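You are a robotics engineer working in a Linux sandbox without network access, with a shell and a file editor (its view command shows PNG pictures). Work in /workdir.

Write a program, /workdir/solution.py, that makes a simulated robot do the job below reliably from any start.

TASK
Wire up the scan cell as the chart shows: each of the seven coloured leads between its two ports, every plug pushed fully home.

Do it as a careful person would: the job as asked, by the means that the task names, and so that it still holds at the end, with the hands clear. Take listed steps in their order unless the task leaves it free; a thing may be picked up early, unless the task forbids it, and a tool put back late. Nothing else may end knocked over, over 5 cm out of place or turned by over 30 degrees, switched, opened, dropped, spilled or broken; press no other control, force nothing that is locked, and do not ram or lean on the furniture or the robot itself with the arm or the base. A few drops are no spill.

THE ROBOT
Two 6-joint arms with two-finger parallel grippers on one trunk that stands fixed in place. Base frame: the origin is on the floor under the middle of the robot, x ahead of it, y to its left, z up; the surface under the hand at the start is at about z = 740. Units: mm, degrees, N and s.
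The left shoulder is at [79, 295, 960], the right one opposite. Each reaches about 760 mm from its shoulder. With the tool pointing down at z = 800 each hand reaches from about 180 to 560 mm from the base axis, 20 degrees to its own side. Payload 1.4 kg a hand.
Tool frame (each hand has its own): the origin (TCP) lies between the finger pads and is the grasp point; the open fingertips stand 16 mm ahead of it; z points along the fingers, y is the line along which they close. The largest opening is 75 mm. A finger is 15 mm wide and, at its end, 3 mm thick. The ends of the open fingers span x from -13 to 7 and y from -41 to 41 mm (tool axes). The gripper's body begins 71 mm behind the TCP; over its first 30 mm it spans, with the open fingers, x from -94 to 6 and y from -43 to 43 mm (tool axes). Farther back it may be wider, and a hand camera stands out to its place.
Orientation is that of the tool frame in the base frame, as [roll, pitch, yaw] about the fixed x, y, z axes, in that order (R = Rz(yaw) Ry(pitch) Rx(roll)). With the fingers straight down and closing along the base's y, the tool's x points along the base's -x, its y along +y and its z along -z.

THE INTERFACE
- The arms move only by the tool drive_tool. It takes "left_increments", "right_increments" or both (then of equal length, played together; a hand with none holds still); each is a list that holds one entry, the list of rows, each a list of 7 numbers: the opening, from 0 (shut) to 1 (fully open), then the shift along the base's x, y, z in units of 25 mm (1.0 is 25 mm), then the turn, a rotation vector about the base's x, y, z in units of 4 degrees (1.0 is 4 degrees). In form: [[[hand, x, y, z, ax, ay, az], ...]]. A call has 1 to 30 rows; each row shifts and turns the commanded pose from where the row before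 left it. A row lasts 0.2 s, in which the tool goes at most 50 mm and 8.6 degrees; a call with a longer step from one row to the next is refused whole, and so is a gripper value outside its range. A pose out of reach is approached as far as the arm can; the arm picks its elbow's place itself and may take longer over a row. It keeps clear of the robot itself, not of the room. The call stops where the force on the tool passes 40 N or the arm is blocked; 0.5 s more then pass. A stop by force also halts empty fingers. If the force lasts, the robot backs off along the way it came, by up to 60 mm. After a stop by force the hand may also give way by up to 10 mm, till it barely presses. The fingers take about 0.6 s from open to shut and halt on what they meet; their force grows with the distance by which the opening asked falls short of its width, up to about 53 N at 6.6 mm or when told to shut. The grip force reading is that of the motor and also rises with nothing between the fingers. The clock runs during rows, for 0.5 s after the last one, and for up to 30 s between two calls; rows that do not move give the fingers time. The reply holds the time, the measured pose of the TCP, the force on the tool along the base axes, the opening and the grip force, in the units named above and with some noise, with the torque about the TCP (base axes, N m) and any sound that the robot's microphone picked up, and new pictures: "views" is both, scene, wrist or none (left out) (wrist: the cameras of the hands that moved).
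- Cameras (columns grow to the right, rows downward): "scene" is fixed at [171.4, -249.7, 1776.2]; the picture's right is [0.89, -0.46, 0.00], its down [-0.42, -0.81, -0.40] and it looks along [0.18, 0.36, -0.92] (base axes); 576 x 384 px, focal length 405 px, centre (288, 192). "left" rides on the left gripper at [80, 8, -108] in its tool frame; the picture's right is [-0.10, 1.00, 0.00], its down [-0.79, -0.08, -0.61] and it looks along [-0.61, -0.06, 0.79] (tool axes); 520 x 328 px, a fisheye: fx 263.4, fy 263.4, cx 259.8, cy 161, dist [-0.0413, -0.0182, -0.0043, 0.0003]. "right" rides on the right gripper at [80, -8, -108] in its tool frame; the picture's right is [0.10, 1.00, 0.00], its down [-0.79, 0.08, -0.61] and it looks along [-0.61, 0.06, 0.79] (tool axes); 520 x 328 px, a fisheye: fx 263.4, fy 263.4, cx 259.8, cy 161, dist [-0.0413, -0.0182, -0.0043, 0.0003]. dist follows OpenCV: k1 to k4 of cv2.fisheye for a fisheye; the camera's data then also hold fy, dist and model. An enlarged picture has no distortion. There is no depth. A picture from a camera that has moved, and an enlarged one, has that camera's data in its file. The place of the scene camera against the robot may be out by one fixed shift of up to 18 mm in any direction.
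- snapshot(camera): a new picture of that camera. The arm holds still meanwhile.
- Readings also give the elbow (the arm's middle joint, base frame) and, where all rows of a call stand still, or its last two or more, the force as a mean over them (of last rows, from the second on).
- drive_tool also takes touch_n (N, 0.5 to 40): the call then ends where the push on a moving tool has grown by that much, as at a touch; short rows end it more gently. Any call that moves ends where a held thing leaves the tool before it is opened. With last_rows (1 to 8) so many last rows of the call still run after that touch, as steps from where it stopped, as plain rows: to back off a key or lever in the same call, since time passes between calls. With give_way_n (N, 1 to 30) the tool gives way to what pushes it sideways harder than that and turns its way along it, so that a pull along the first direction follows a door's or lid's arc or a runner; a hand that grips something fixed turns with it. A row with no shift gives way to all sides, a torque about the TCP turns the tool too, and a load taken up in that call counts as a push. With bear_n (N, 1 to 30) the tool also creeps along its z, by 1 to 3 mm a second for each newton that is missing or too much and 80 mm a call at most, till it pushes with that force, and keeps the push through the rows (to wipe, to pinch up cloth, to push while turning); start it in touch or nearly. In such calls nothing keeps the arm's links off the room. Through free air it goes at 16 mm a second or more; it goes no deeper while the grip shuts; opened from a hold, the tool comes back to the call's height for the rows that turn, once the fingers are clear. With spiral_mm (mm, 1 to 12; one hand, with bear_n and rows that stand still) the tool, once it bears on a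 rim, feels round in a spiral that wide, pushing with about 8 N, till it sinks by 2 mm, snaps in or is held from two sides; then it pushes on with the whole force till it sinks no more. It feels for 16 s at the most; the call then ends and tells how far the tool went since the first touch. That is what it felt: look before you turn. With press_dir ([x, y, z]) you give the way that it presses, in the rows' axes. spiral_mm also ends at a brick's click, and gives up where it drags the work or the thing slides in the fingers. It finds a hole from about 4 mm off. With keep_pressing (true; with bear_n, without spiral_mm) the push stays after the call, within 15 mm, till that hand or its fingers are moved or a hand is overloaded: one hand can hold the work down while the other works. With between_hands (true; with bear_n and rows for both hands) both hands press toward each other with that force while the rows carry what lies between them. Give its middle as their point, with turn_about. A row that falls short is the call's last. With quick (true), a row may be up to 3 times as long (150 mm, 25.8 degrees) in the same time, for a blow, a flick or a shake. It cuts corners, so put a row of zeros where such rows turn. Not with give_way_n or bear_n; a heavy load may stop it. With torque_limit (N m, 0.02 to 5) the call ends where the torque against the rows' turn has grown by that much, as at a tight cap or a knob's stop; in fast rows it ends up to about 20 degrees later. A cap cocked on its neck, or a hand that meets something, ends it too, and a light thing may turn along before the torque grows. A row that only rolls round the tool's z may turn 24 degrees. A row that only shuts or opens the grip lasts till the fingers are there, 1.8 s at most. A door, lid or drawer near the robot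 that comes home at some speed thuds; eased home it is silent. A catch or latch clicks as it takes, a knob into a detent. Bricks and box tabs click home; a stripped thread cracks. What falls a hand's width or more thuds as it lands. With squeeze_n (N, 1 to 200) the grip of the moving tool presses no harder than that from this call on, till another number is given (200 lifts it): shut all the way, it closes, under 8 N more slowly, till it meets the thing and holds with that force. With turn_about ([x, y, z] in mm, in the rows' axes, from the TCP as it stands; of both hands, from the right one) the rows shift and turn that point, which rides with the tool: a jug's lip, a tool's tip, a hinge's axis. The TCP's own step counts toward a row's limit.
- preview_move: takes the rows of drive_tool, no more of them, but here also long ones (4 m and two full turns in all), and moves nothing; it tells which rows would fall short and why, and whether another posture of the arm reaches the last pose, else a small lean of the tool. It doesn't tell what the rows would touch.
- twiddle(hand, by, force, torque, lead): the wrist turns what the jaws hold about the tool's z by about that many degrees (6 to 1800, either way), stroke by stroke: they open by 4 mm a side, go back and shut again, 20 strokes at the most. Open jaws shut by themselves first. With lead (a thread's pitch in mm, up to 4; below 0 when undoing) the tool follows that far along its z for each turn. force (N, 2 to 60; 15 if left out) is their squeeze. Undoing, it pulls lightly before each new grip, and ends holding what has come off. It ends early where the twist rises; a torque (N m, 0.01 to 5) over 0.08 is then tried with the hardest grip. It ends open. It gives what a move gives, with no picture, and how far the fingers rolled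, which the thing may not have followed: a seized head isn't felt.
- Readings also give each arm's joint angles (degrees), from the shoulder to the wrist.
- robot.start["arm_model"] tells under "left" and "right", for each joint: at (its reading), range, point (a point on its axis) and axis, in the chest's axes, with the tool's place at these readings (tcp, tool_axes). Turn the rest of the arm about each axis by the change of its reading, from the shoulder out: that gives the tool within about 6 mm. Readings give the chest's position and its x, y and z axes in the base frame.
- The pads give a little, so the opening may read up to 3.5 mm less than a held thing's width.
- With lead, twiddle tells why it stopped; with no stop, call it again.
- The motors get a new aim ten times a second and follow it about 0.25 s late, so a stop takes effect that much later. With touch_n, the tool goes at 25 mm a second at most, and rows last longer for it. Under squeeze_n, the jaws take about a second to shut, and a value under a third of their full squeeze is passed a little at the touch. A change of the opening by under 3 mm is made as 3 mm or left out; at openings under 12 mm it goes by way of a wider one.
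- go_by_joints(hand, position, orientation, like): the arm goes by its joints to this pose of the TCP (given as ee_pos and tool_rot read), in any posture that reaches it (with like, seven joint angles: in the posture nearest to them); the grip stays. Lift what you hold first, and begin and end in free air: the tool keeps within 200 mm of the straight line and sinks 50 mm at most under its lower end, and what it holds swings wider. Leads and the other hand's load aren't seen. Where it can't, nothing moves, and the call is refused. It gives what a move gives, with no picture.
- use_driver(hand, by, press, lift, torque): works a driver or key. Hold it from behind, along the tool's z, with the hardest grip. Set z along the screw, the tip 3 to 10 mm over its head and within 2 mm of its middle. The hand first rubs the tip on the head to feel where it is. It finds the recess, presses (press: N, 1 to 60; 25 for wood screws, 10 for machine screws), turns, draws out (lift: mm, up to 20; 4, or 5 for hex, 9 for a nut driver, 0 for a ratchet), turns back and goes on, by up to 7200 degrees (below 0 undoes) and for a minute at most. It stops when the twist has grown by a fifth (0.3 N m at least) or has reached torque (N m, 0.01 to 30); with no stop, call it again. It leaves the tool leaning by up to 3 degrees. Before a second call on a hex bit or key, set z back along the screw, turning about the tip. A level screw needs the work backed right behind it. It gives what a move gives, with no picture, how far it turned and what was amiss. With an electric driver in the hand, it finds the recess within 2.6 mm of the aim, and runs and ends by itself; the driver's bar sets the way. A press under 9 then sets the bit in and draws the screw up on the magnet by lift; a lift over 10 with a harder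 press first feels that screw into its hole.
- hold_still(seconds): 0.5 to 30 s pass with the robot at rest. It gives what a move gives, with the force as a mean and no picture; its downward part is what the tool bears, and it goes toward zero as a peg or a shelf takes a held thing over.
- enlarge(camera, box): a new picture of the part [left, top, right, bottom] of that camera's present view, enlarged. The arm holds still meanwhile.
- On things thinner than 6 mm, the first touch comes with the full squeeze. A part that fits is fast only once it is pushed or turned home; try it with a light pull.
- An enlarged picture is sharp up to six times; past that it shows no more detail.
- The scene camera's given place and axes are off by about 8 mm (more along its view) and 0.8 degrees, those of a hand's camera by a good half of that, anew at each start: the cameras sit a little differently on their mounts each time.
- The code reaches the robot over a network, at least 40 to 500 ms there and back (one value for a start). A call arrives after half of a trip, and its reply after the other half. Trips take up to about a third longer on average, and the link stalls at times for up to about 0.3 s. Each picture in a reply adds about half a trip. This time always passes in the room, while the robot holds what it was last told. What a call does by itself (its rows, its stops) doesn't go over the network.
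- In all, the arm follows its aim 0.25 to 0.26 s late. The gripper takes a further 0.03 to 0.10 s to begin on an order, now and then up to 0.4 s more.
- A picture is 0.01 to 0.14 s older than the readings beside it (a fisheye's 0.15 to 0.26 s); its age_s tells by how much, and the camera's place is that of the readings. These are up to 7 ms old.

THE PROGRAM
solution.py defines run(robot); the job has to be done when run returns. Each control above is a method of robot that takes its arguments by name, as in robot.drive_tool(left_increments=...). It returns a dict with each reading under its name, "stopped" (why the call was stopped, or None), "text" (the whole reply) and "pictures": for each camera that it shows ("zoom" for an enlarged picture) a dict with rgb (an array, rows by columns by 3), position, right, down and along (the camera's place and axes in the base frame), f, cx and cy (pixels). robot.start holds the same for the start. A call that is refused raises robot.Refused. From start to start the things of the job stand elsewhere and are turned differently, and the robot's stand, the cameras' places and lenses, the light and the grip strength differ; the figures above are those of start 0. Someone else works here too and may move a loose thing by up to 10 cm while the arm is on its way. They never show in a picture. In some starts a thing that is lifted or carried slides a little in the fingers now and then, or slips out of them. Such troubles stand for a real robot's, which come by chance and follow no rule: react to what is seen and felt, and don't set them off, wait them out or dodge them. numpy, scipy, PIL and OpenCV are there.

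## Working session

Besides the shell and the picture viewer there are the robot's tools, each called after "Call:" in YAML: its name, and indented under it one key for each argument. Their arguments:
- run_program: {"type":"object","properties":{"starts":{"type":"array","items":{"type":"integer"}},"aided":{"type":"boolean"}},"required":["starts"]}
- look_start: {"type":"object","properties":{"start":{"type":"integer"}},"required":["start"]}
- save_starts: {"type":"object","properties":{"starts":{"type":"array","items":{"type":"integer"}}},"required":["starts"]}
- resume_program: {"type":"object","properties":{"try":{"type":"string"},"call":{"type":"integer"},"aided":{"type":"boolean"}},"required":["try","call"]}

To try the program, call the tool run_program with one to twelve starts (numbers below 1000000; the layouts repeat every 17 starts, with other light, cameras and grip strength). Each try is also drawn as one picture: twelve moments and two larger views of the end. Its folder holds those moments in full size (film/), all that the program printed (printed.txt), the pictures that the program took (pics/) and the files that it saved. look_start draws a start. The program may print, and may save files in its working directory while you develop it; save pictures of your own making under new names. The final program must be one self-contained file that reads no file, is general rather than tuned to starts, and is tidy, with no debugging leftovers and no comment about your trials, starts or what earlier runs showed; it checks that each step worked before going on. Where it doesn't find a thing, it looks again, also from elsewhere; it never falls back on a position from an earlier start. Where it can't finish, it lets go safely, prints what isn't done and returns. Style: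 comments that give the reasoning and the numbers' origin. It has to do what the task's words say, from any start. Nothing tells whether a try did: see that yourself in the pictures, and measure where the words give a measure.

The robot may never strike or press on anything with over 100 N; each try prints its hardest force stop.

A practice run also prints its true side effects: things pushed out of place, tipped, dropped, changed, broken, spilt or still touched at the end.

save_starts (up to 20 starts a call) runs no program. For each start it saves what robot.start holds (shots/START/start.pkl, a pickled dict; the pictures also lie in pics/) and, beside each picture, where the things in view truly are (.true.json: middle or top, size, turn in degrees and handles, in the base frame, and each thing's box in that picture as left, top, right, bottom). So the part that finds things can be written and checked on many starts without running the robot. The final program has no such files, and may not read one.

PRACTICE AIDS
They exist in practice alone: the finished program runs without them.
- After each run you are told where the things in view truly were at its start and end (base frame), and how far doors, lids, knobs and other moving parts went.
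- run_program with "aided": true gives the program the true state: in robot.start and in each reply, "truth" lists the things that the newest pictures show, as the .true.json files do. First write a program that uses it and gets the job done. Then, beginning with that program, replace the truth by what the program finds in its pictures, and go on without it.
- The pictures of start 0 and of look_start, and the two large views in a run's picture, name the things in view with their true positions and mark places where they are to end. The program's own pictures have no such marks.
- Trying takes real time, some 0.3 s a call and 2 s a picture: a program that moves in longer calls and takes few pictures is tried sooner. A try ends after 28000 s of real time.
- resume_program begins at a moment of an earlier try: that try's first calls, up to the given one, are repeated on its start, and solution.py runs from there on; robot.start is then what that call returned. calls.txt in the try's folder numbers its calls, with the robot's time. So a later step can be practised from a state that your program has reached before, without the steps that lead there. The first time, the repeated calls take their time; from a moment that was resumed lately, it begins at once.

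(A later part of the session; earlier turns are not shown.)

```bash
cd /workdir; cat src/40_arm.py src/45_table.py
```

```text
# --------------------------------------------------------------------- arms

FIRM, GENTLE = 200, 10   # squeezes: no limit, and one that leaves a cable round


class Arm:
    """One arm with its camera, and a Kalman filter for the errors of its readings."""

    JOINTS = [0, 1, 3, 4, 5, 6]   # the third of the seven readings is a dummy
    # Parts of the filter's state, and how far off each may be at first.
    STAND, ZERO, SAG, HAND, MOUNT, PLAY = (slice(i, i + 6) for i in range(0, 36, 6))
    DOUBT = np.array([30, 100, 3, 0.2, 0.2, 1.5,        # the cell against the robot
                      2, 2, 2, 2, 2, 2,                 # the joints' zeros
                      0.1, 1, 1, 1, 1, 0.5,             # their sag under the hand's weight
                      2, 2, 2, 0.3, 0.3, 0.3,           # the fingers against the wrist
                      4, 4, 4, 0.5, 0.5, 0.5,           # the camera against the fingers
                      0.2, 0.15, 0.15, 0.3, 0.3, 0.3])  # the joints' play
    # N m per radian, from pushing on a device. The wrist is very soft.
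    STIFFNESS = np.array([350, 400, 300, 12, 12, 10])
    # The row is first sought straight ahead, at the far end of the arms' reach.
    BASE = shift(-560, 0, -740)

    def __init__(self, robot, side):
        self.robot, self.side = robot, side
        self.sign = 1 if side == "left" else -1
        self.model = {key: np.array(value, float)
                      for key, value in robot.start["arm_model"][side].items()}
        self.chest = pose(np.transpose(robot.start["chest axes"]), robot.start["chest position"])
        # Keep off the joints' ends, and off the stretched elbow, where fine moves go astray.
        self.limits = self.model["range"][self.JOINTS] + (4, -4)
        self.limits[2, 0] = 42
        self.state, self.spread = np.zeros(36), np.diag(self.DOUBT ** 2)
        self.angles = np.array(robot.start[side + "_joint angles"])[self.JOINTS]
        self.snaps = self.pops = 0
        self.note(robot.start)
        self.nominal_mount = inv(self.read) @ self.given_camera(robot.start["pictures"][side])
        # aim is where the readings are to go; command adds the strain of a push to it.
        self.aim = self.command = self.read
        self.opening, self.squeeze, self.push = FULL_OPENING, FIRM, 0.0

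    @staticmethod
    def given_camera(picture):
        axes = np.c_[picture["right"], picture["down"], picture["along"]]
        return pose(Rotation.from_matrix(axes).as_matrix(), picture["position"])

    def kinematics(self, angles):
        """The joints' points and axes and the tool's pose, in the base frame."""
        T, points, axes = self.chest, [], []
        for i, angle in zip(self.JOINTS, angles):
            point, axis = self.model["point"][i], self.model["axis"][i]
            points.append(apply(T, point))
            axes.append(T[:3, :3] @ axis)
            T = T @ hinge(point, axis, angle - self.model["at"][i])
        tool = T @ pose(self.model["tool_axes"].T, self.model["tcp"])
        return np.array(points), np.array(axes), tool

    def listen(self, reply):
        """A plug snaps as it goes home, and pops if it is torn out."""
        for line in reply["text"].splitlines():
            if line.startswith("heard"):
                self.snaps += line.count("snap")
                self.pops += line.count("pop")

    def note(self, reply):
        """Take in a reply's readings."""
        def get(name):
            return np.array(reply[f"{self.side}_{name}"], float)

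        self.read = pose(Rotation.from_euler("xyz", get("tool_rot"), degrees=True).as_matrix(),
                         get("ee_pos"))
        self.width, self.force = float(get("gripper_width")), get("contact_force")
        self.listen(reply)
        angles = get("joint angles")[self.JOINTS]
        # What was known of the joints' play fades as they move.
        travel = np.abs(angles - self.angles)
        kept = np.ones(36)
        kept[self.PLAY] = np.exp(-0.02 - (travel + travel.mean()) / 10)
        self.state = self.state * kept
        self.spread = (self.spread * np.outer(kept, kept)
                       + np.diag((1 - kept ** 2) * self.DOUBT ** 2))
        self.angles = angles
        self.points, self.axes, _ = self.kinematics(angles)

    def bent(self, T, angles):
        """What becomes of the tool's pose T when the joints turn on by these angles."""
        for i in reversed(range(6)):
            T = hinge(self.points[i], self.axes[i], angles[i]) @ T
        return T

    def joint_errors(self, state, points, axes, tool):
        lever = np.cross(apply(tool, (0, 0, -110)) - points, (0, 0, -1))   # of the hand's weight
        load = np.sum(axes * lever, 1) / (300, 300, 300, 100, 100, 100)
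        return state[self.ZERO] + state[self.SAG] * load + state[self.PLAY]

    def tool(self, state=None):
        """Where the tool truly is."""
        state = self.state if state is None else state
        T = self.bent(self.read, self.joint_errors(state, self.points, self.axes, self.read))
        return twist(state[self.STAND]) @ self.BASE @ T @ twist(state[self.HAND])

    def tip(self):
        return apply(self.tool(), TIP)

    def middle(self):
        """The y of the robot's middle."""
        return self.state[self.STAND][1]

    def mount(self, state=None):
        return self.nominal_mount @ twist((self.state if state is None else state)[self.MOUNT])

    def camera(self, state=None):
        return self.tool(state) @ self.mount(state)

    def solve(self, goal):
        """The reading with which the tool is at goal, or as near as it gets, and whether
        it gets there."""
        goal = (inv(twist(self.state[self.STAND]) @ self.BASE) @ goal
                @ inv(twist(self.state[self.HAND])))
        # The arms stand on a platform that ends at x = 165, z = 850. Keep the camera and the
        # gripper 15 mm farther off it than where the robot refuses to go.
        camera = (goal @ self.nominal_mount)[:3, 3]
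        cramped = max(0, 235 - goal[0, 3], np.interp(camera[2], (900, 940), (205, 165)) - camera[0])
        goal = shift(cramped) @ goal
        angles = np.array([0.0, 40, 90, 20, 90, 0])   # elbow up, hand down
        for _ in range(14):
            points, axes, tool = self.kinematics(angles)
            miss = between(tool, goal) * (1, 1, 1, 3, 3, 3)   # a degree counts as 3 mm
            if norm(miss) < 0.1:
                break
            slope = np.c_[np.radians(np.cross(axes, tool[:3, 3] - points)), 3 * axes]
            step = np.linalg.solve(slope @ slope.T + 0.02 * np.eye(6), slope @ miss)
            angles = np.clip(angles + step * min(1, 35 / np.abs(step).max()), *self.limits.T)
        errors = self.joint_errors(self.state, points, axes, tool)
        return self.kinematics(angles - errors)[2] @ inv(tool) @ goal, norm(miss) + cramped < 1

    def reaches(self, *goals):
        return all(self.solve(goal)[1] for goal in goals)

    # ---- looking

    def look(self, box):
        """A picture, enlarged from box."""
        reply = self.robot.enlarge(camera=self.side, box=list(box))
        self.listen(reply)
        picture = reply["pictures"]["zoom"]
        self.read = self.given_camera(picture) @ inv(self.nominal_mount)   # the arm creeps
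        return View(picture, self.camera(), self.mount(), self.width)

    def learn(self, view, image, shape, camera, guesses, reach):
        """Correct the state by a fixed shape in a picture; camera(state) is the camera's
        pose in that shape's frame. Tells whether the shape was found."""
        expected = camera(self.state)
        slope = np.array([untwist(inv(expected) @ camera(self.state + step)) / 0.01
                          for step in 0.01 * np.eye(36)]).T
        prior = slope @ self.spread @ slope.T + variances(0.2, 0.2, 0.2, 0.05, 0.05, 0.05)

        def place(offset):
            return inv(expected @ twist(offset))

        draws = np.random.default_rng(0).multivariate_normal(np.zeros(6), prior, guesses)
        found = view.search(image, shape, [place(x) for x in [np.zeros(6), *draws]], reach, 2)
        fit = max((refine([(view, image, place, (6, 4, 3, 2, 2, 1.5))], shape, prior,
                          untwist(inv(T @ expected)))
                   for T in [inv(expected), *found[:1 + guesses // 20]]), key=lambda f: f.match)
        if fit.match < 0.4 or fit.seen < 80:
            return False
        gain = self.spread @ slope.T @ inv(prior)
        self.state = self.state + gain @ fit.offset
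        self.spread = self.spread - gain @ (prior - fit.spread) @ gain.T
        self.spread = (self.spread + self.spread.T) / 2
        view.camera = self.camera()
        return True

    def sight_row(self, view, guesses=0, reach=25):
        """Take a bearing on the devices. In red, both blue and black ones are dark."""
        return self.learn(view, view.tone[..., 0].copy(), row_shape, self.camera, guesses, reach)

    def sight_fingers(self):
        """Find out how the camera sits, from the fully open fingers."""
        view = self.look((150, 100, 370, 220))
        view.free[3:-3, 3:-3] = 1
        return self.learn(view, view.tone.mean(2), open_fingers_shape, self.mount, 40, 60)

    # ---- moving

    def send(self, stages, step, rest):
        """Go through stages of aim and push, by up to step mm a row, and then rest for some
        rows. Tells whether nothing stopped the arm."""
        rows = []
        for aim, push in stages:
            way = between(self.aim, aim)
            count = int(max(norm(way[:3]) / step, norm(way[3:]) / 7)
                        + abs(push - self.push) / 6) + 1
            for part in np.arange(1, count + 1) / count:
                command = self.strained(moved(self.aim, way * part),
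                                        self.push + (push - self.push) * part)
                rows.append(between(self.command, command) / (25, 25, 25, 4, 4, 4))
                self.command = command
            self.aim, self.push = aim, push
        rows = [[self.opening / FULL_OPENING, *map(float, row)]
                for row in rows + [np.zeros(6)] * rest]
        for first in range(0, len(rows), 30):
            reply = self.robot.drive_tool(**{self.side + "_increments": [rows[first:first + 30]]},
                                          squeeze_n=self.squeeze)
            self.note(reply)
            if reply["stopped"]:
                self.aim = self.command = self.read   # as the robot has it now
                self.push = 0.0
                return False
        return True

    def strained(self, aim, push):
        """The command with which the tool stays at aim while it pushes straight at the
        devices: each joint is sent on by as much as it will give way. Just commanding a
        place beyond would tilt the hand by 14 degrees at 25 N and jam the plug."""
        levers = np.cross(apply(aim, TIP) - self.points, (0.001, 0, 0))
        return self.bent(aim, np.degrees(push * np.sum(self.axes * levers, 1) / self.STIFFNESS))

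    def move(self, *goals, step=40, rest=0):
        """Take the tool through these poses. The way is reckoned from where it is, not from
        where it was sent: friction leaves it some millimetres off its command."""
        self.aim = self.command = self.solve(self.tool())[0]
        return self.send([(self.solve(goal)[0], 0.0) for goal in goals], step, rest)

    def run_up(self, goal, point):
        """Poses that lead to goal, with a point of the tool on a straight line along x.
        After a small correction the joints stick or jump, and the tool ends 2 mm off. On
        this way each joint turns by more than its play and then slows down, always alike,
        so that the tool comes back to within 0.5 mm."""
        point = apply(goal, point)
        hinges = apply(self.BASE, self.points) + self.state[:3]
        slope = np.radians(np.cross(self.axes, point - hinges)).T
        back = np.array([-8, 0, 2])
        wrist = max(((-3, 2.5, 2), (-3, -2.5, -2)), key=lambda turns: abs(
            np.linalg.solve(slope[:, :3], back - slope[:, 3:] @ turns)[0]))
        away = np.r_[back, wrist @ self.axes[3:]]
        return [shift(*point) @ twist(part * away) @ shift(*-point) @ goal
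                for part in (1, 1, 0.6, 0.3, 0.15, 0.07, 0)]

    def grip(self, opening, squeeze=FIRM):
        self.opening, self.squeeze = opening, squeeze
        self.send([], 1, 2)

# ---------------------------------------------------------------- the table

class Table:
    """What is known of the leads."""

    def __init__(self):
        self.seated = set()   # ports whose plug is home
        self.loose = []       # the other plugs, as last seen
        self.views = []       # pictures since anything was last moved

    def open_ports(self, colour):
        return [port for port in LEADS[colour].ports if port not in self.seated]

    def others(self, plug):
        """The loose plugs except for this one, which may have been measured anew."""
        itself = min(self.loose, key=lambda other: norm((other.pose - plug.pose)[:2, 3])
                     + 1e3 * (other.colour != plug.colour))
        return [other for other in self.loose if other is not itself]

    def other_end(self, plug):
        """Where a plug's cable enters its other plug, if that is known."""
        ends = [*(home_pose(port) for port in self.seated if PORT_COLOUR[port] == plug.colour),
                *(other.pose for other in self.others(plug) if other.colour == plug.colour),
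                plug.pose]
        return apply(ends[0], (-BODY[0] - BOOT, 0, 0))

    def sight(self, arm, view, *plugs):
        """Take a bearing on the devices, past the plugs that stand in front of them."""
        found = arm.sight_row(view.without([*map(home_pose, self.seated), *plugs]))
        view.camera = arm.camera()
        return found

    def survey(self, arms):
        """Look at the whole table from both sides."""
        for arm in arms:
            for inner, outer in ((-190, 30), (-30, 150)):
                left, right = sorted((260 + inner * arm.sign, 260 + outer * arm.sign))
                view = arm.look((left, 0, right, 180))
                self.sight(arm, view)
                self.views.append(view)
        self.seated = {port for port in self.seated
                       if shows(self.views, PORT_COLOUR[port], home_pose(port)) > 0.4}
        self.loose = [plug for colour in LEADS for plug in self.find_loose(colour)]

    def find_loose(self, colour):
        """The loose plugs of a colour, the likeliest first."""
        plugs = []
        for _ in self.open_ports(colour):
            plug = find_plug(self.views_without(colour, plugs), colour)
            if plug.score > 0.33:
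                plugs.append(plug)
        return plugs

    def views_without(self, colour, plugs):
        """The views, with those of the seated and these plugs hidden that have the colour."""
        poses = [*(home_pose(port) for port in LEADS[colour].ports if port in self.seated),
                 *(plug.pose for plug in plugs if plug.colour == colour)]
        return [view.without(poses) for view in self.views]

    def foreign(self, own, points):
        """From 0 to 1, whether any lead but one is at each point."""
        return np.max([occupied(self.views, colour, points) for colour in LEADS if colour != own], 0)

    def clearance(self, points):
        """The least distance from these points to the devices and the plugs in them."""
        # Fins, posts and the lamp's tower stand on the rear of the housings, up to 135 mm.
        gaps = [box_distance(points, (0, -470, 0), (100, 365, DEVICE_HEIGHT)),
                box_distance(points, (30, -470, 0), (100, 365, 135))]
        return min(*gaps, plug_distance(points, map(home_pose, self.seated)))


def box_distance(points, low, high):
    """The least distance from any of the points to a box; below zero inside it."""
    out = np.maximum(low - points, points - high)
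    return (norm(np.maximum(out, 0), axis=1) + np.minimum(out.max(1), 0)).min()


def plug_distance(points, poses):
    """The least distance from any of the points to plugs at these poses, up to 20 mm."""
    gaps = [20]
    for T in poses:
        local = apply(inv(T), points)
        if np.abs(local).max(1).min() < 45:
            gaps += [box_distance(local, -BODY, BODY), box_distance(local, (-26, -4, -3), (26, 4, 3))]
    return min(gaps)
```

```bash
cd /workdir; cat src/48_plan.py
```

```text
# ----------------------------------------------------------------- planning

LEAN = 30    # the arms reach the ports only with the fingers leaning this far ahead
SLACK = 320  # farthest that a lead's ends may be apart: it is 430 mm long and bends at both


class Hold(NamedTuple):
    tool: np.ndarray   # where the fingers shut
    opening: float     # until then
    landing: float     # how far ahead of there they come down, to sweep a cable off
    crowding: float    # from 10 on, a device or another plug is in their way
    clutter: float     # from 2 on, a cable is

    def trouble(self):
        return self.crowding + self.clutter


def grasp(plug, lean=LEAN, reverse=0):
    """The tool's pose for taking a plug: the fingertips 3.5 mm under its axis, and so far
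    back on the body that the fingers stay 5 mm short of the device when it is home."""
    tip = apply(plug @ turn(z=reverse), (-7.5, 0, 0)) - (0, 0, 3.5)
    # Follow the plug's slope, as far as the camera stays clear of the table.
    lean = min(lean + np.degrees(np.arcsin((plug @ turn(z=reverse))[2, 0])), 33)
    return hand_pose((*tip[:2], max(tip[2], 3)), heading(plug) + reverse, lean)


def can_insert(arm, port):
    return arm.reaches(shift(3) @ grasp(home_pose(port)))


def can_take(arm, tool):
    return arm.reaches(tool, shift(z=65) @ tool)


def covering(port, places):
    """From 0 to 1, how badly a plug in the port would be in the fingers' way at these places.
    Its cable runs straight back for 60 mm and then bends toward the lead's other port."""
    side = np.sign(sum(PORT_Y[p] - PORT_Y[port] for p in LEADS[PORT_COLOUR[port]].ports))
    back = np.arange(0, 160, 5)
    cable = np.c_[-back, PORT_Y[port] + side * np.maximum(back - 60, 0) ** 2 / 260]
    gaps = norm(places[..., None, :2] - cable, axis=-1) - np.where(back < 40, BODY[1], 2)
    return np.max(ramp(gaps, 28, 18) * ramp(back, 190, 90), -1)


def burial(colour, plug):
    """A cost for wiring one lead while a plug of another still lies on the table."""
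    ports, place = LEADS[colour].ports, plug.pose[:3, 3]
    low, high = sorted(PORT_Y[port] for port in ports)
    inside = ramp(min(place[1] - low, high - place[1]), -20, 50)
    # A plug with a long way to go would take along the cable that lies round it.
    way = max(abs(PORT_Y[port] - place[1]) for port in LEADS[plug.colour].ports)
    cost = inside * (1 + 7 * ramp(way, 200, 420)) + 2 * sum(covering(port, place) for port in ports)
    # A keyed plug should be disturbed least, as it must not roll over.
    return cost * (1 + LEADS[plug.colour].connector.keyed) + 0.1 * LEADS[plug.colour].connector.keyed


def choose_lead(table, setbacks):
    """The lead that comes first in the order that buries the fewest plugs."""
    found = Counter(plug.colour for plug in table.loose)
    pairs = {(first, later): sum(burial(first, plug) for plug in table.loose if plug.colour == later)
             for first, later in permutations(found, 2)}

    def cost(order):
        # Finish one lead at a time, so that they lie in layers and don't tangle. Put off
        # one that keeps failing, or whose second plug is hidden.
        wanted = len(table.open_ports(order[0]))
        return (sum(pairs[pair] for pair in combinations(order, 2)) + 30 * wanted
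                + 8 * max(0, setbacks[order[0]] - 2) + 10 * (wanted - found[order[0]]))

    return min(permutations(found), key=cost)[0]


def choose_plug(table, colour, whim):
    """The plug of a lead to take next, and its port. whim() is a random cost."""
    options = []
    for plug in (plug for plug in table.loose if plug.colour == colour):
        far_end, (_, y, z) = table.other_end(plug), plug.pose[:3, 3]
        # Rather take one that is free, lies on top and is seen well.
        ease = (0.3 * min(body_hold(table, plug, LEAN, 0).trouble(), 30)
                - 4 * ramp(z, 8, 14) + 8 * ramp(plug.score, 0.7, 0.4))
        for port in table.open_ports(colour):
            # The loop is stiff. Unless the plug goes sideways, away from its twin, it drags
            # that along under the port; and so it does when the cable runs out.
            outward = (PORT_Y[port] - y) * np.sign(apply(plug.pose, (-26, 0, 0))[1] - far_end[1])
            drag = ramp(outward, 90, -30) + ramp(norm(far_end - home_pose(port)[:3, 3]), 250, 420)
            options.append((ease + 6 * drag + whim(), plug, port))
    return min(options, key=lambda option: option[0])[1:]


def crowding(table, plug, tool, opening):
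    """A cost for how near the hand comes to the devices and to other plugs. It ends up to
    3 mm off its aim; loose plugs give way."""
    points = apply(tool, hand_surface(opening))
    loose = plug_distance(points, [other.pose for other in table.others(plug)])
    return 40 * ramp(table.clearance(points), 7, 0) ** 2 + 20 * ramp(loose, 4, -1) ** 2


def body_hold(table, plug, lean, reverse):
    """The best way of getting the fingers round a plug's body."""
    tool = grasp(plug.pose, lean, reverse)
    tip = apply(tool, TIP)
    frame = shift(*tip - (0, 0, 3)) @ turn(z=heading(plug.pose) + reverse)
    points = grid(range(-40, 47, 2), range(-26, 27, 2), (2, 5, 8, 11, *range(15, 34, 3)))
    x, y, z = points.T
    points = apply(frame, points)[None]
    cables = np.maximum(table.foreign(plug.colour, points),
                        occupied(table.views, plug.colour, points) * (np.abs(y) > BODY[1] + 3))[0]
    holds = []
    for opening, aside in ((32, 0), (26, 0), (22, 0), (28, 3), (28, -3)):
        span = np.abs(y - aside) < opening / 2 + 4
        # The fingertips have to pass over a cable that lies alongside.
        rise = 2.5 * (cables[span & (np.abs(x) < 7) & (np.abs(y) > BODY[1]) & (z < 4)].sum() > 2)
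        goal = shift(*aside * frame[:2, 1], rise) @ tool
        near = (crowding(table, plug, goal, opening) + rise
                + 30 / (opening / 2 - abs(aside) - BODY[1]) ** 2 + 0.2 * (32 - opening))
        for landing in (0, 8, -8, 16, -16, 24, -24, 32):
            caught = cables[span & (np.abs(x - landing - 3) < 12) & (z > 6)].sum()
            path = crowding(table, plug, shift(*landing * frame[:2, 0]) @ goal, opening)
            holds.append(Hold(goal, opening, landing, near + abs(landing) * (0.1 + 0.05 * path),
                              0.5 * caught))
    return min(holds, key=Hold.trouble)


def trace(table, plug):
    """Frames along a plug's cable, every 5 mm from its boot on, with x toward the plug."""
    frame = (flat(plug.pose) @ shift(z=plug.pose[2, 3])
             @ turn(y=-np.degrees(np.arcsin(plug.pose[2, 0]))) @ shift(-BODY[0] - 7))
    bends = grid(0, range(-20, 21, 10), range(-30, 31, 3))
    ahead = grid(range(-20, -3, 4), (-1.5, 0, 1.5), 0)
    frames = []
    for _ in range(28):
        frames.append(frame)
        points = np.array([apply(frame @ turn(*bend), ahead) for bend in bends])
        # Where the pictures leave it open, a cable runs straight on and sinks to the table.
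        scores = (occupied(table.views, plug.colour, points).mean(1)
                  - 0.1 * (norm(bends, axis=1) / 30) ** 2 - 0.02 * np.abs(points[:, 2, 2] - 2))
        frame = frame @ turn(*0.7 * bends[scores.argmax()]) @ shift(-5)
    return frames


def cable_holds(table, plug):
    """Ways of taking a plug by its cable. The nearer to the plug, the better it follows."""
    opening = 14
    points = grid(range(-12, 13, 2), range(-10, 11, 2), range(0, 31, 3))
    own = (np.abs(points[:, 1]) < 5) & (points[:, 2] < 20)
    holds = []
    for i, frame in enumerate(trace(table, plug)[2:]):
        x, y, z = frame[:3, 3]
        near = apply(flat(frame) @ shift(z=max(z - 3, 2)), points)[None]
        cable = occupied(table.views, plug.colour, near)[0]
        caught = np.maximum(table.foreign(plug.colour, near)[0], cable * ~own).sum()
        unseen = 10 * ramp(cable[own & (points[:, 2] < 9)].sum(), 15, 5)
        for lean in (LEAN, 10, -10):
            tool = hand_pose((x, y, max(z - 5, 0.5) + 2 * (lean < 0)),
                             (heading(frame) + 90) % 180 - 90, lean)
            holds.append(Hold(tool, opening, 0, crowding(table, plug, tool, opening),
                              0.5 * caught + unseen + 0.4 * i + 0.03 * abs(lean - 10)))
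    return holds


def place_costs(table, plug, poses):
    """How bad it would be to leave a plug at each of these poses."""
    places = poses[:, :3, 3]
    around = grid(range(-24, 17, 4), range(-20, 21, 4), (-4.5, 3.5, 9.5, 19.5))
    points = around @ poses[:, :3, :3].transpose(0, 2, 1) + places[:, None]
    costs = table.foreign(plug.colour, points) @ np.where(around[:, 2] < 0, 0.4, 1.0)
    for other in table.others(plug):
        along, aside, _ = apply(inv(flat(other.pose)), places).T
        if other.colour == plug.colour:
            # Its twin follows lengthwise; and laid across that, it would spring back onto it.
            aside *= np.sign((inv(flat(other.pose)) @ plug.pose)[1, 3])
            costs += 30 * ramp(aside, 50, 25) * ramp(aside, -140, -80)
        else:
            costs += 30 * ramp(np.hypot(along / 2, aside), 45, 25)
    for port in PORT_Y:
        costs += (30 if port in table.seated else 2) * covering(port, places)
    # Keep off the devices and the robot's platform, and within the cable's length.
    costs += 0.5 * np.maximum(np.abs(places[:, 0] + 135) - 60, 0)
    return costs + 0.5 * np.maximum(norm(places - table.other_end(plug), axis=1) - SLACK + 20, 0)


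def staging_place(table, arms, arm, plug, held, port):
    """Where an arm is to lay a plug down, so that one that reaches the port can take it."""
    takers = [other for other in arms if can_insert(other, port)]
    poses = np.array([shift(*spot) for spot in
                      grid(range(-190, -69, 20), range(-480, 380, 10), BODY[2])])
    ys = poses[:, 1, 3]
    # The arms reach 170 mm past the robot's middle at most: skip the rest unchecked.
    poses = poses[(arm.sign * (arm.middle() - ys) < 170)
                  & np.any([other.sign * (arm.middle() - ys) < 130 for other in takers], 0)]
    costs = (place_costs(table, plug, poses) + 0.02 * np.abs(poses[:, 1, 3] - PORT_Y[port])
             + 0.08 * norm((poses - plug.pose)[:, :2, 3], axis=1))
    poses = poses[np.argsort(costs)]
    for place in poses[:80]:
        # Once let go, the cable may turn the plug and draw it back a little.
        if can_take(arm, place @ inv(held)) and any(
                can_take(other, grasp(place @ shift(y=-15 * other.sign) @ turn(z=25 * other.sign)))
                for other in takers):
            return place
    # The wrist can't turn it all the way at once: turn it as far as it goes.
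    for yaw in np.sign(heading(plug.pose)) * np.arange(20, abs(heading(plug.pose)) - 20, 20):
        for place in poses[:8] @ turn(z=yaw):
            if can_take(arm, place @ inv(held)):
                return place
    return None


def way_out(table, arm, plug, tool, whim):
    """The shift by which a hand that has a plug, or its cable, brings it into the open."""
    ways = grid(range(-120, 121, 15), range(-120, 121, 15), 0)
    ways = ways[np.abs(norm(ways, axis=1) - 85) < 50]
    poses = np.array([shift(*way[:2], BODY[2]) @ flat(plug.pose) for way in ways])
    # By more than a stub of its cable, a plug can only be pulled.
    stub = (apply(tool, TIP) - plug.pose[:3, 3]) * (1, 1, 0)
    costs = (place_costs(table, plug, poses) + 0.04 * np.abs(norm(ways, axis=1) - 60)
             + 60 * ramp(norm(stub), 40, 100) * (1 - unit(ways) @ unit(stub))
             + [whim() for _ in ways])
    for way in ways[np.argsort(costs)][:60]:
        end = shift(*way) @ tool
        if arm.reaches(end) and table.clearance(apply(end, hand_surface(16))) > 3:
            return way
    return None


def carry_path(start, goal, far_end):
    """Poses by which a plug goes from start to goal. For a long way it rises as high as the
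    cable allows: that draws the loop out from among the other leads, instead of sweeping
    them along. It comes down behind the goal, so that the cable trails backward."""
    way = between(start, goal)
    scale = ramp(abs(way[1]), 40, 160)
    path = []
    for part, back, up in ((0, 0.5, 0.85), (0.5, 0.5, 0.85), (0.9, 0.7, 0.6), (1, 0.9, 0)):
        x, y, _ = start[:3, 3] + part * way[:3]
        spare = np.sqrt(max(SLACK ** 2 - (y - far_end[1]) ** 2, 0))
        x += scale * min(0, max(far_end[0] + 26 - back * spare, -200) - x)
        spare = np.sqrt(max(spare ** 2 - (far_end[0] + 26 - x) ** 2, 0))
        turned = moved(start, way * min(1, part + 0.5))
        path.append(pose(turned[:3, :3], (x, y, max(65, scale * spare * up / 0.85))))
    return path + [goal]
```

```bash
cd /workdir; cat src/50_job.py; cat dev/tail.py dev/b2.sh dev/s1.py
```

```text
# ------------------------------------------------------------------ the job

CLOSE_UP = (160, 20, 360, 220)   # the part of a hand's picture round its fingertips
SPARE_OPENING = 26               # 5 mm to spare on each side of a plug
NARROW = 13.5                    # the opening reads 15 on a plug, and 12 if it lies on its side
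FLEX = 0.33                      # mm by which the readings run ahead for each newton of push


class Job:
    def __init__(self, robot):
        self.arms = [Arm(robot, "left"), Arm(robot, "right")]
        self.table = Table()
        self.colour = None          # of the lead in work
        self.held = None            # pose of its plug in the hand, in the tool frame
        self.setbacks = Counter()   # for each colour, steps since one of its plugs went in
        self.dice = np.random.default_rng(0)

    def whim(self):
        """A random cost that grows with the setbacks, so that nothing is tried over and over."""
        return self.dice.uniform(0, 4 * np.clip(self.setbacks[self.colour] - 1, 0, 5))

    def calibrate(self, arm):
        """Find the camera's mount over bare table, then the row of devices."""
        for steps, sight in ((((-250, 230, 100, 5), (-230, 330, 80, 5), (-250, 120, 80, 5)),
                              arm.sight_fingers),
                             (((-150, 170, 130, 20), (-180, 60, 150, 20), (-170, 280, 150, 20)),
                              lambda: (arm.sight_row(arm.look((60, 20, 460, 240)), 150, 70)
                                       and arm.sight_row(arm.look(CLOSE_UP))))):
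            before = arm.state, arm.spread
            for x, y, z, lean in steps:
                arm.move(hand_pose((x, y * arm.sign, z), 0, lean), rest=3)
                if sight():
                    break
                arm.state, arm.spread = before
            else:
                return False
        arm.opening = SPARE_OPENING
        self.park(arm)
        return True

    def park(self, arm, x=-285, y=265, z=300):
        """Go up to where the camera overlooks the table and the other arm has room."""
        goal = hand_pose((x, y * arm.sign - 40, z), 0, 14)
        for _ in range(3):
            rise = max(0, 80 - arm.tip()[2])
            arm.move(shift(z=0.2 * rise) @ arm.tool(), shift(z=rise) @ arm.tool(), goal,
                     step=45, rest=2)
            if norm(between(arm.tool(), goal)) < 25:
                break

    # ---- taking a plug and laying it down

    def inspect(self, arm, plug, lean, reverse):
        """Look at a plug from close by, with the fingers higher than anything else. Gives
        it as it is found, if it is still there."""
        hover = flat(plug.pose) @ turn(z=reverse) @ hand_pose((-25, 0, 70), 0, lean)
        arm.opening = SPARE_OPENING
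        if not arm.move(shift(z=45) @ hover, hover, step=45, rest=2):
            return None
        view = arm.look((160, 0, 360, 200))
        self.table.sight(arm, view)
        self.table.views.append(view)
        views = self.table.views_without(plug.colour, self.table.others(plug))
        guesses = [plug.pose, *(flat(plug.pose) @ shift(z=BODY[2]) @ turn(z=yaw)
                                for yaw in (-12, 12, 180))]
        found = locate(views, views[-1], plug.colour, guesses, 12)
        log("   inspect", found.score, untwist(inv(flat(plug.pose)) @ found.pose))
        return found if found.score > 0.4 else None

    def close_on(self, arm, hold):
        """Bring the fingers down and shut them gently. Their place is corrected on the way,
        as it takes only 5 mm to set them down on the plug."""
        ahead = -unit(hold.tool[:3, 0] * (1, 1, 0))
        landing = shift(*hold.landing * ahead) @ hold.tool
        arm.opening = hold.opening
        legs = [(20, shift(z=55) @ landing, shift(z=30) @ landing, shift(z=19) @ landing)]
        if hold.landing:
            legs.append((6, shift(z=4) @ landing))
        for step, *goals in legs + [(6, shift(z=1.5) @ hold.tool)]:
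            if not arm.move(*goals, step=step):
                return False
            log("   leg", between(goals[-1], arm.tool()), arm.force)
        for _ in range(3):
            miss = arm.tip() - apply(hold.tool, TIP)
            if miss[2] > 6:   # the fingers stand on something
                return False
            if arm.force[2] > 8:   # they bear on the table: ease off
                miss[2] = -arm.force[2] / 10
            if abs(miss @ ahead) < 2.5 and abs(miss[2]) < 1.5:
                break
            arm.move(shift(*-0.8 * miss) @ arm.tool(), step=4)
            log("   fix", between(hold.tool, arm.tool()), arm.force)
        # A firm squeeze would crush a cable that is caught beside the plug onto the finger.
        arm.grip(0, GENTLE)
        log("   gentle", arm.width)
        return True

    def pick(self, arm, plug, hold):
        """Take a plug by its body and draw it out from under whatever lies on its nose. Tells
        whether the hand has it, and nothing else."""
        if not (self.close_on(arm, hold) and 11.5 < arm.width < 23):
            arm.grip(hold.opening)
            return False
        # Shutting centres the plug between the pads and squares it to them.
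        tool = arm.tool()
        seen = inv(tool) @ plug.pose
        along, across = unit(seen[:3, 0] * (1, 0, 1)), np.array([0, -np.sign(seen[0, 0]), 0])
        self.held = pose(np.c_[along, across, np.cross(along, across)], seen[:3, 3] * (1, 0, 1))
        if arm.width > 2 * BODY[1] + 0.5:
            return False
        arm.grip(0)
        back = -flat(plug.pose)[:3, 0]
        return (arm.move(*(shift(*far * back + (0, 0, high)) @ tool
                           for far, high in ((12, 5), (30, 10), (35, 55))), step=15, rest=2)
                and not self.has_captive(arm, plug.colour))

    def has_captive(self, arm, colour):
        """Whether another lead runs between the fingers, over the plug. Unlike what is seen
        through that gap, it stays there when the hand is tipped."""
        suspects = [other for other in LEADS if other != colour]
        for pitch in (0, 20):
            if pitch and suspects:
                arm.move(arm.tool() @ turn(y=pitch), rest=2)
            if suspects:
                plug = arm.tool() @ self.held
                view = arm.look(CLOSE_UP).without([plug])
                gap = grid(range(-5, 16, 4), range(-6, 7, 2), range(9, 22, 2))
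                log("   captive", pitch, {other: round(float(shows([view], other, plug, gap)), 2) for other in suspects})
                suspects = [other for other in suspects if shows([view], other, plug, gap) > 0.08]
        return bool(suspects)

    def carry(self, arm, plug, goal, rest=0):
        path = carry_path(arm.tool() @ self.held, goal, self.table.other_end(plug))
        tools = [T @ inv(self.held) for T in path]
        return arm.move(*filter(arm.reaches, tools[:-1]), tools[-1], rest=rest) and arm.width > 10

    def put_down(self, arm, place):
        tool = place @ inv(self.held)
        if arm.move(shift(z=12) @ tool, step=15):
            arm.move(shift(z=2) @ tool, step=5)
        arm.grip(SPARE_OPENING)
        self.held = None

    def set_aside(self, arm):
        """Lay the plug in the hand down in the open, to be taken anew."""
        plug = Plug(self.colour, arm.tool() @ self.held, 1.0)
        way = way_out(self.table, arm, plug, arm.tool(), self.whim)
        log("   ASIDE", way)
        place = shift(*(-40, 0) if way is None else way[:2], BODY[2]) @ flat(plug.pose)
        if arm.move(shift(z=max(0, 25 - plug.pose[2, 3])) @ arm.tool(),
                    shift(z=max(plug.pose[2, 3], 25) - BODY[2]) @ place @ inv(self.held), step=15):
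            self.put_down(arm, place)

    def tow(self, plug, limit):
        """Draw a plug into the open by its cable, if there is a hold with less trouble than
        limit. Tells whether there was."""
        arms = sorted(self.arms, key=lambda arm: (arm.tip()[2] > 200,
                                                  arm.sign * (arm.middle() - plug.pose[1, 3])))
        holds = [hold for hold in cable_holds(self.table, plug)
                 if hold.crowding < 15 and hold.trouble() < limit]
        for hold in sorted(holds, key=lambda hold: hold.trouble() + self.whim())[:20]:
            for arm in (arm for arm in arms if can_take(arm, hold.tool)):
                way = way_out(self.table, arm, plug, hold.tool, self.whim)
                if way is None:
                    continue
                log("TOW", arm.side[0], hold.trouble(), apply(hold.tool, TIP), way)
                if arm is not arms[0]:
                    self.park(arms[0])
                if arm.move(shift(z=75) @ hold.tool) and self.close_on(arm, hold) and arm.width > 1:
                    tool = arm.tool()
                    arm.move(*(shift(*part * way + (0, 0, high)) @ tool
                               for part, high in ((0.15, 14), (0.9, 14), (1, 4))), step=15)
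                arm.grip(hold.opening)
                return True
        return False

    # ---- plugging in

    def check_held(self, arm, colour):
        """Measure how the plug sits in the hand, as it may have slid or tipped. Tells whether
        it can be pushed home like that."""
        view = arm.look(CLOSE_UP)
        roll = turn(x=90 * (arm.width < NARROW))
        expected = arm.tool() @ self.held @ roll
        plug = fit_plug([view], colour, [expected], variances(1.2, 1, 1, 1.5, 1.5, 1.5), aloft=True)
        guesses = [arm.tool() @ self.held @ shift(slide) @ turn(y=pitch) @ roll
                   for slide in (0, -7, 7) for pitch in (0, -8, 8, -16, 16)]
        slid = fit_plug([view], colour, view.slide(view.tone.min(2), guesses, 10)[:6],
                        variances(4, 2, 2, 2, 3, 3), aloft=True)
        log("   heldfits", plug.score, slid.score, untwist(inv(expected) @ slid.pose))
        if slid.score > plug.score + 0.08:
            plug = slid
        log("   held", plug.score, untwist(inv(expected) @ plug.pose))
        if plug.score < 0.35 or shows([view], colour, plug.pose, PLUG_TAIL) < 0.3:
            return False
        self.held = inv(arm.tool()) @ plug.pose @ inv(roll)
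        # Held farther back it would tip under the push; farther ahead, the fingers would
        # meet the device first.
        return -12.5 < apply(inv(self.held), TIP)[0] < -3

    def approach(self, arm, goal, nose, *detour, rest):
        poses = arm.run_up(goal @ inv(self.held), apply(self.held, nose))
        return arm.move(*detour, *poses, step=25, rest=rest)

    def line_up(self, arm, touch, nose, *detour):
        """Stop just short of the port and take a bearing there, which shows how far off such
        an approach ends. At the pose touch the nose would just enter."""
        for _ in range(3):
            if not self.approach(arm, touch @ shift(-6), nose, *detour, rest=2) or arm.width < 10:
                return False
            view = arm.look(CLOSE_UP)
            seen = self.table.sight(arm, view, arm.tool() @ self.held)
            miss = apply(inv(touch) @ arm.tool() @ self.held, nose) - nose
            log("   dry", miss, untwist(inv(touch) @ arm.tool() @ self.held)[3:])
            if seen and miss[0] < -1.5 and norm(miss[1:]) < 5:
                return True
            detour = ()
        return False

    def press(self, arm, touch, nose, boldly):
        """Slide the plug in and push it home. Tells whether it snapped in."""
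        snaps = arm.snaps
        free = self.approach(arm, touch @ shift(1.5), nose, rest=0)
        log("   entry", apply(inv(touch) @ arm.tool() @ self.held, nose) - nose, arm.force)
        mouth = shift(-1.5) @ arm.aim
        home = shift(nose[0] - BODY[0]) @ mouth
        # A light push takes the nose in by 4 mm or more, unless it has missed.
        free = free and arm.send([(shift(5.5) @ mouth, 7)], 2, 1)
        depth = apply(inv(touch) @ arm.tool() @ self.held, nose)[0] - nose[0] - FLEX * arm.push
        log("   depth", depth, apply(inv(touch) @ arm.tool() @ self.held, nose)[1:], arm.force)
        for force in (21, 28):
            if free and arm.snaps == snaps and depth > (1 if boldly else 3):
                # Held for long, a firm push would count as a blocked arm.
                arm.send([(home, 8), (home, force), (home, force), (home, 0)], 2, 0)
                log("   pushed", apply(inv(touch) @ arm.tool() @ self.held, nose) - nose, arm.force)
                if apply(inv(touch) @ arm.tool() @ self.held, nose)[0] - nose[0] < 5:
                    break
        if arm.snaps > snaps:
            if arm.push:
                arm.send([(arm.aim, 0)], 2, 0)
            return True
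        arm.send([(mouth, 0), (shift(-16) @ mouth, 0)], 5, 0)
        return False

    def insert(self, arm, plug, port):
        home = home_pose(port)
        length = LEADS[plug.colour].connector.nose
        touch, nose = home @ shift(-length), np.array([BODY[0] + length, 0, 0])
        # Tipped down, the plug is seen against the table. Against a device its far end is lost.
        show = shift(-110, 0, 30) @ home @ turn(y=20)
        if not self.carry(arm, plug, show, rest=2):
            return
        # The camera looks along the plug, so height is what it judges least well.
        for rise in (0, 0, 1.5, -1.5):
            aim = shift(z=rise) @ touch
            if not (self.check_held(arm, plug.colour)
                    and self.line_up(arm, aim, nose, shift(-22, 0, 20) @ aim @ inv(self.held))):
                return
            if self.press(arm, aim, nose, rise != 0):
                log("   SEATED", untwist(inv(home) @ arm.tool() @ self.held))
                arm.grip(SPARE_OPENING)
                self.table.seated.add(port)
                self.held, self.setbacks[plug.colour] = None, 0
                return
            log("   MISSED")
            if not arm.move(shift(-25, 0, 20) @ aim @ inv(self.held), show @ inv(self.held), rest=2):
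                return

    # ---- one step after the other

    def handlings(self, plug, port):
        """Ways of dealing with a plug, the best first: arm, lean, reverse, and the place to
        lay it down at, or None to plug it in."""
        arms = sorted(self.arms, key=lambda arm: arm.sign * (arm.middle() - PORT_Y[port]))
        for arm in arms:
            if can_insert(arm, port) and can_take(arm, grasp(plug.pose)):
                yield arm, LEAN, 0, None
        for reverse in (0, 180):
            for lean in (LEAN, 10, -10):
                tool = grasp(plug.pose, lean, reverse)
                held = inv(grasp(shift(z=BODY[2]), lean, reverse)) @ shift(z=BODY[2])
                for arm in (arm for arm in arms if can_take(arm, tool)):
                    place = staging_place(self.table, self.arms, arm, plug, held, port)
                    if place is not None:
                        yield arm, lean, reverse, place

    def advance(self, plug, port):
        """Plug a plug in, or else bring it to where that can be done."""
        for arm, lean, reverse, place in self.handlings(plug, port):
            if self.table.clearance(apply(grasp(plug.pose, lean, reverse), hand_surface(22))) > 2:
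                break
        else:
            self.tow(plug, np.inf)
            return
        log("DIRECT" if place is None else "RELAY", arm.side, lean, reverse, place is None or untwist(place)[[0, 1, 5]])
        found = self.inspect(arm, plug, lean, reverse)
        if found is None or abs(heading(inv(flat(plug.pose)) @ found.pose)) > 30:
            if self.setbacks[plug.colour] > 2:   # it hasn't just been moved, but is hard to make out
                self.tow(found or plug, np.inf)
            return
        hold = body_hold(self.table, found, lean, reverse)
        log("   hold", hold.opening, hold.landing, hold.trouble(), hold.clutter)
        # Cables give way to the fingers, so they are put up with if need be.
        blocked = hold.crowding > 12
        if (self.tow(found, 30 * blocked + hold.clutter - 12 + self.whim() - self.whim())
                or hold.crowding > 30):
            return
        self.table.loose = self.table.others(found) + [found]
        if not self.pick(arm, found, hold):
            return
        if place is None:
            self.insert(arm, found, port)
        elif self.carry(arm, found, place @ shift(-15, 0, 45)):
            self.put_down(arm, place)

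    def withdraw(self):
        """Lay down whatever a hand still holds, and park it."""
        for arm in self.arms:
            if arm.opening == 0 and arm.width > 10 and self.held is not None:
                self.set_aside(arm)
            if arm.opening == 0:
                arm.grip(SPARE_OPENING)
            if arm.tip()[2] < 280 or abs(arm.tip()[1] + 40) < 240 or arm.tip()[0] > -260:
                self.park(arm)
        self.held = None

    def step(self):
        self.colour = choose_lead(self.table, self.setbacks)
        plug, port = choose_plug(self.table, self.colour, self.whim)
        log("CHOSE", plug.colour, untwist(flat(plug.pose)), port)
        self.setbacks[self.colour] += 1
        self.advance(plug, port)
        self.withdraw()

    def work(self):
        if not all(self.calibrate(arm) for arm in self.arms):
            return
        for _ in range(ROUNDS):
            self.table.views = []
            self.table.survey(self.arms)
            if len(self.table.seated) == len(PORT_Y) or not self.table.loose:
                return
            self.step()


ROUNDS = 27


def run(robot):
    job = Job(robot)
    job.work()
    for port in PORT_Y:
        if port not in job.table.seated:
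            print("Not done: no", PORT_COLOUR[port], "plug in", *port)

# ======== dev tail
import pickle as _pk, time as _time, traceback as _tb
cv2.setNumThreads(1)
_F=open('out.txt','w'); _N=[0]
def log(*a):
    with np.printoptions(precision=1,suppress=True,linewidth=200,floatmode='fixed'):
        _F.write('%d '%_N[0]+' '.join('%.2f'%x if isinstance(x,(float,np.floating)) else str(x) for x in a)+'\n'); _F.flush()
_LF=open('log.pkl','wb')
def _small(r):
    r=dict(r); r['pictures']={k:{kk:vv for kk,vv in v.items() if kk!='rgb'} for k,v in (r.get('pictures') or {}).items()}; return r
class _Rec:
    def __init__(s,r): s._r=r; s.start=r.start; s.Refused=r.Refused; _pk.dump(('start',{},_small(r.start)),_LF)
    def __getattr__(s,n):
        def f(**kw):
            r=getattr(s._r,n)(**kw); _N[0]+=1; _pk.dump((n,kw,_small(r)),_LF); _LF.flush()
            ex=[l for l in r['text'].split('\n') if not l.startswith(('left_','right_','left j','right j','chest','time_s','taken','stops so far')) and 'times; it' not in l]
            if ex: log('   !',' | '.join(ex)[:230])
            return r
        return f
_refine=View.refine
def _r(self,*a):
    f=_refine(self,*a); self.fits=getattr(self,'fits',[])+[f]; return f
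View.refine=_r
_learn=Arm.learn
def _l(self,view,image,shape,*a):
    t0=self.tool(); m0=self.mount(); view.fits=[]; ok=_learn(self,view,image,shape,*a); f=max(view.fits,key=lambda f:f.match)
    if shape is row_shape: log('     row',self.side,ok,f.match,f.seen,'tip moved',self.tip()-apply(t0,TIP),untwist(self.tool()@inv(t0))[3:])
    else: log('   fingers',self.side,ok,f.match,f.seen,self.state[self.MOUNT])
    _pk.dump(('cal',view.n,dict(side=self.side,camera=view.camera,mount=self.mount(),width=self.width,ok=ok,row=shape is row_shape,angles=self.angles,read=self.read,tool=self.tool(),state=self.state,fit=tuple(f))),_LF)
    return ok
Arm.learn=_l
_look=Arm.look
def _lk(self,box):
    v=_look(self,box); v.n=_N[0]
    _pk.dump(('look',_N[0],dict(side=self.side,camera=v.camera,mount=self.mount(),width=self.width)),_LF); return v
Arm.look=_lk
_fp=fit_plug
def fit_plug(view,colour,guesses,doubt,*a,**k):
    p=_fp(view,colour,guesses,doubt,*a,**k)
    _pk.dump(('plug',view.n,dict(colour=colour,guesses=guesses if len(guesses)<20 else guesses[:1],doubt=doubt,a=a,T=p.pose,match=p.score,camera=view.camera)),_LF)
    if len(guesses)<20: log('     plug',view.n,colour,p.score,untwist(p.pose),'vs guess',untwist(inv(guesses[0])@p.pose))
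    return p
def _wrap(cls,name,after):
    old=getattr(cls,name)
    def new(self,*a,**k):
        r=old(self,*a,**k); after(self,r,*a,**k); return r
    setattr(cls,name,new)
def _sv(j,r,arms,*a):
    log('SURVEY',len(j.seated),' '.join('%s(%.0f,%.0f,%.0f;%.0f)'%(p.colour[:3],*p.pose[:2,3],heading(p.pose),10*p.score) for p in j.loose))
    _pk.dump(('note',_N[0],dict(seated=set(j.seated),loose=[tuple(p) for p in j.loose],views=[v.n for v in j.views],states=[(a.state,a.spread) for a in arms])),_LF)
_wrap(Table,'survey',_sv)
_wrap(Job,'pick',lambda j,r,arm,*a: log('   pick',r,arm.width))
_JOB=[]
_wrap(Job,'__init__',lambda j,r,*a: _JOB.append(j))
_wrap(Arm,'send',lambda a,r,*x: _pk.dump(('note',_N[0],dict(side=a.side,tool=a.tool(),held=_JOB[0].held)),_LF))
_run=run
def run(robot):
    try: _run(_Rec(robot))
    except Exception: log(_tb.format_exc()); print('CRASH')
    log('cpu',_time.process_time())
#!/bin/bash
# shortest log: b2.sh RUN [first step] [last step]
python3 - "$@" <<'P'
import re,sys
k=-1; out=''; a=int(sys.argv[2]) if len(sys.argv)>2 else 0; b=int(sys.argv[3]) if len(sys.argv)>3 else 999
for l in open('/workdir/runs/%s/out.txt'%sys.argv[1]):
    w=l.split()
    if len(w)<2: continue
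    if w[1]=='SURVEY':
        k+=1
        if a<=k<=b: out+='\n%d@%s s%s+%d'%(k,w[0],w[2],len(w)-3)
        continue
    if not a<=k<=b or w[1] in('row','plug','fingers','leg','fix','entry','depth','dry','pushed'): continue
    if w[1] in('held','inspect') and float(w[2])>.5 or w[1:3]==['pick','True'] and 14.5<float(w[3])<15.2 or w[1]=='hold' and float(w[4])<3: continue
    t=' '.join(w[1:])
    if w[1]=='!':
        t=' '.join(re.findall(r'pop|thud|force on|blocked|out of reach|left the|no longer|\d+ N',t)) if re.search('snap|pop|thud|force|blocked|reach',t) else t
        if not t: continue
        t='!'+t
    if w[1]=='SEATED': t='OK'
    if w[1]=='DIRECT': t='D '+w[2][0]
    if w[1] in('CHOSE','CLEAR'):
        v=[float(x) for x in re.findall(r'-?\d+\.\d+',t)]; t='%s%s %.0f,%.0f,%.0f %s'%('CLEAR '*(w[1]=='CLEAR'),w[2][:3],v[0],v[1],v[5],''.join(x[:1] for x in re.findall(r'[A-Z]+',t)[1:]))
    else: t=re.sub(r'(\d\d|[\[ -]\d)\.\d\b',r'\1',t).replace('[ ','[')
    out+=' | '+t[:100]
print(out)
P
from show import *
import time,sol
sol.log=print
class R:
    def __init__(s,st): s.start=st
for run in sys.argv[1:]:
    L=load(run); P=pictures(L); note=[r for r in L if r[0]=='note' and 'views' in r[2]][0][2]
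    job=Job(R(L[0][2])); t=job.table
    for a in job.arms:
        c=[r[2] for r in L if r[0]=='cal' and r[2]['side']==a.side and r[1] in note['views']][-1]
        a.state=c['state']; a.angles=c['angles']; a.read=c['read']; a.points,a.axes,_=a.kinematics(a.angles)
    t.views=[view(P[n]) for n in note['views']]
    t0=time.time()
    t.loose=[p for c in LEADS for p in t.find_loose(c)[:2]]
    print(run,'found',len(t.loose),time.time()-t0)
    plug,port=choose(t,job.setbacks); print('choose',plug.colour,port,untwist(plug.pose))
    for p in t.loose:
        t0=time.time(); h=body_hold(t,p,30,0); t1=time.time()
        port=t.open_ports(p.colour)[0]
        hs=next(job.handlings(p,port,t.open_ports(p.colour)),None); t2=time.time()
        ch=cable_holds(t,p); t3=time.time()
        arm=job.arms[int(p.pose[1,3]<job.arms[0].middle())]
        tp=tow_path(t,arm,p,ch[0].tool,[]); t4=time.time()
        print(p.colour[:3],untwist(p.pose)[[0,1,5]],'hold',h.opening,h.landing,'%.1f'%h.trouble,'|',hs and (hs[0].side[0],hs[1],hs[2],hs[3] is None or hs[3][:2,3]),'| cable %.1f'%ch[0].trouble,tp and apply(tp[-1],TIP)-apply(ch[0].tool,TIP),np.diff([t0,t1,t2,t3,t4]))
    arm=job.arms[0]; g=grasp(home_pose(('LIGHT GATE','OUT')))
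    for T in arm.run_up(g,(0,0,30)): print(between(g,T))
    for T in carry_path(plug.pose,shift(-110,0,27)@home_pose(port),t.other_end(plug)): print(untwist(T))
```

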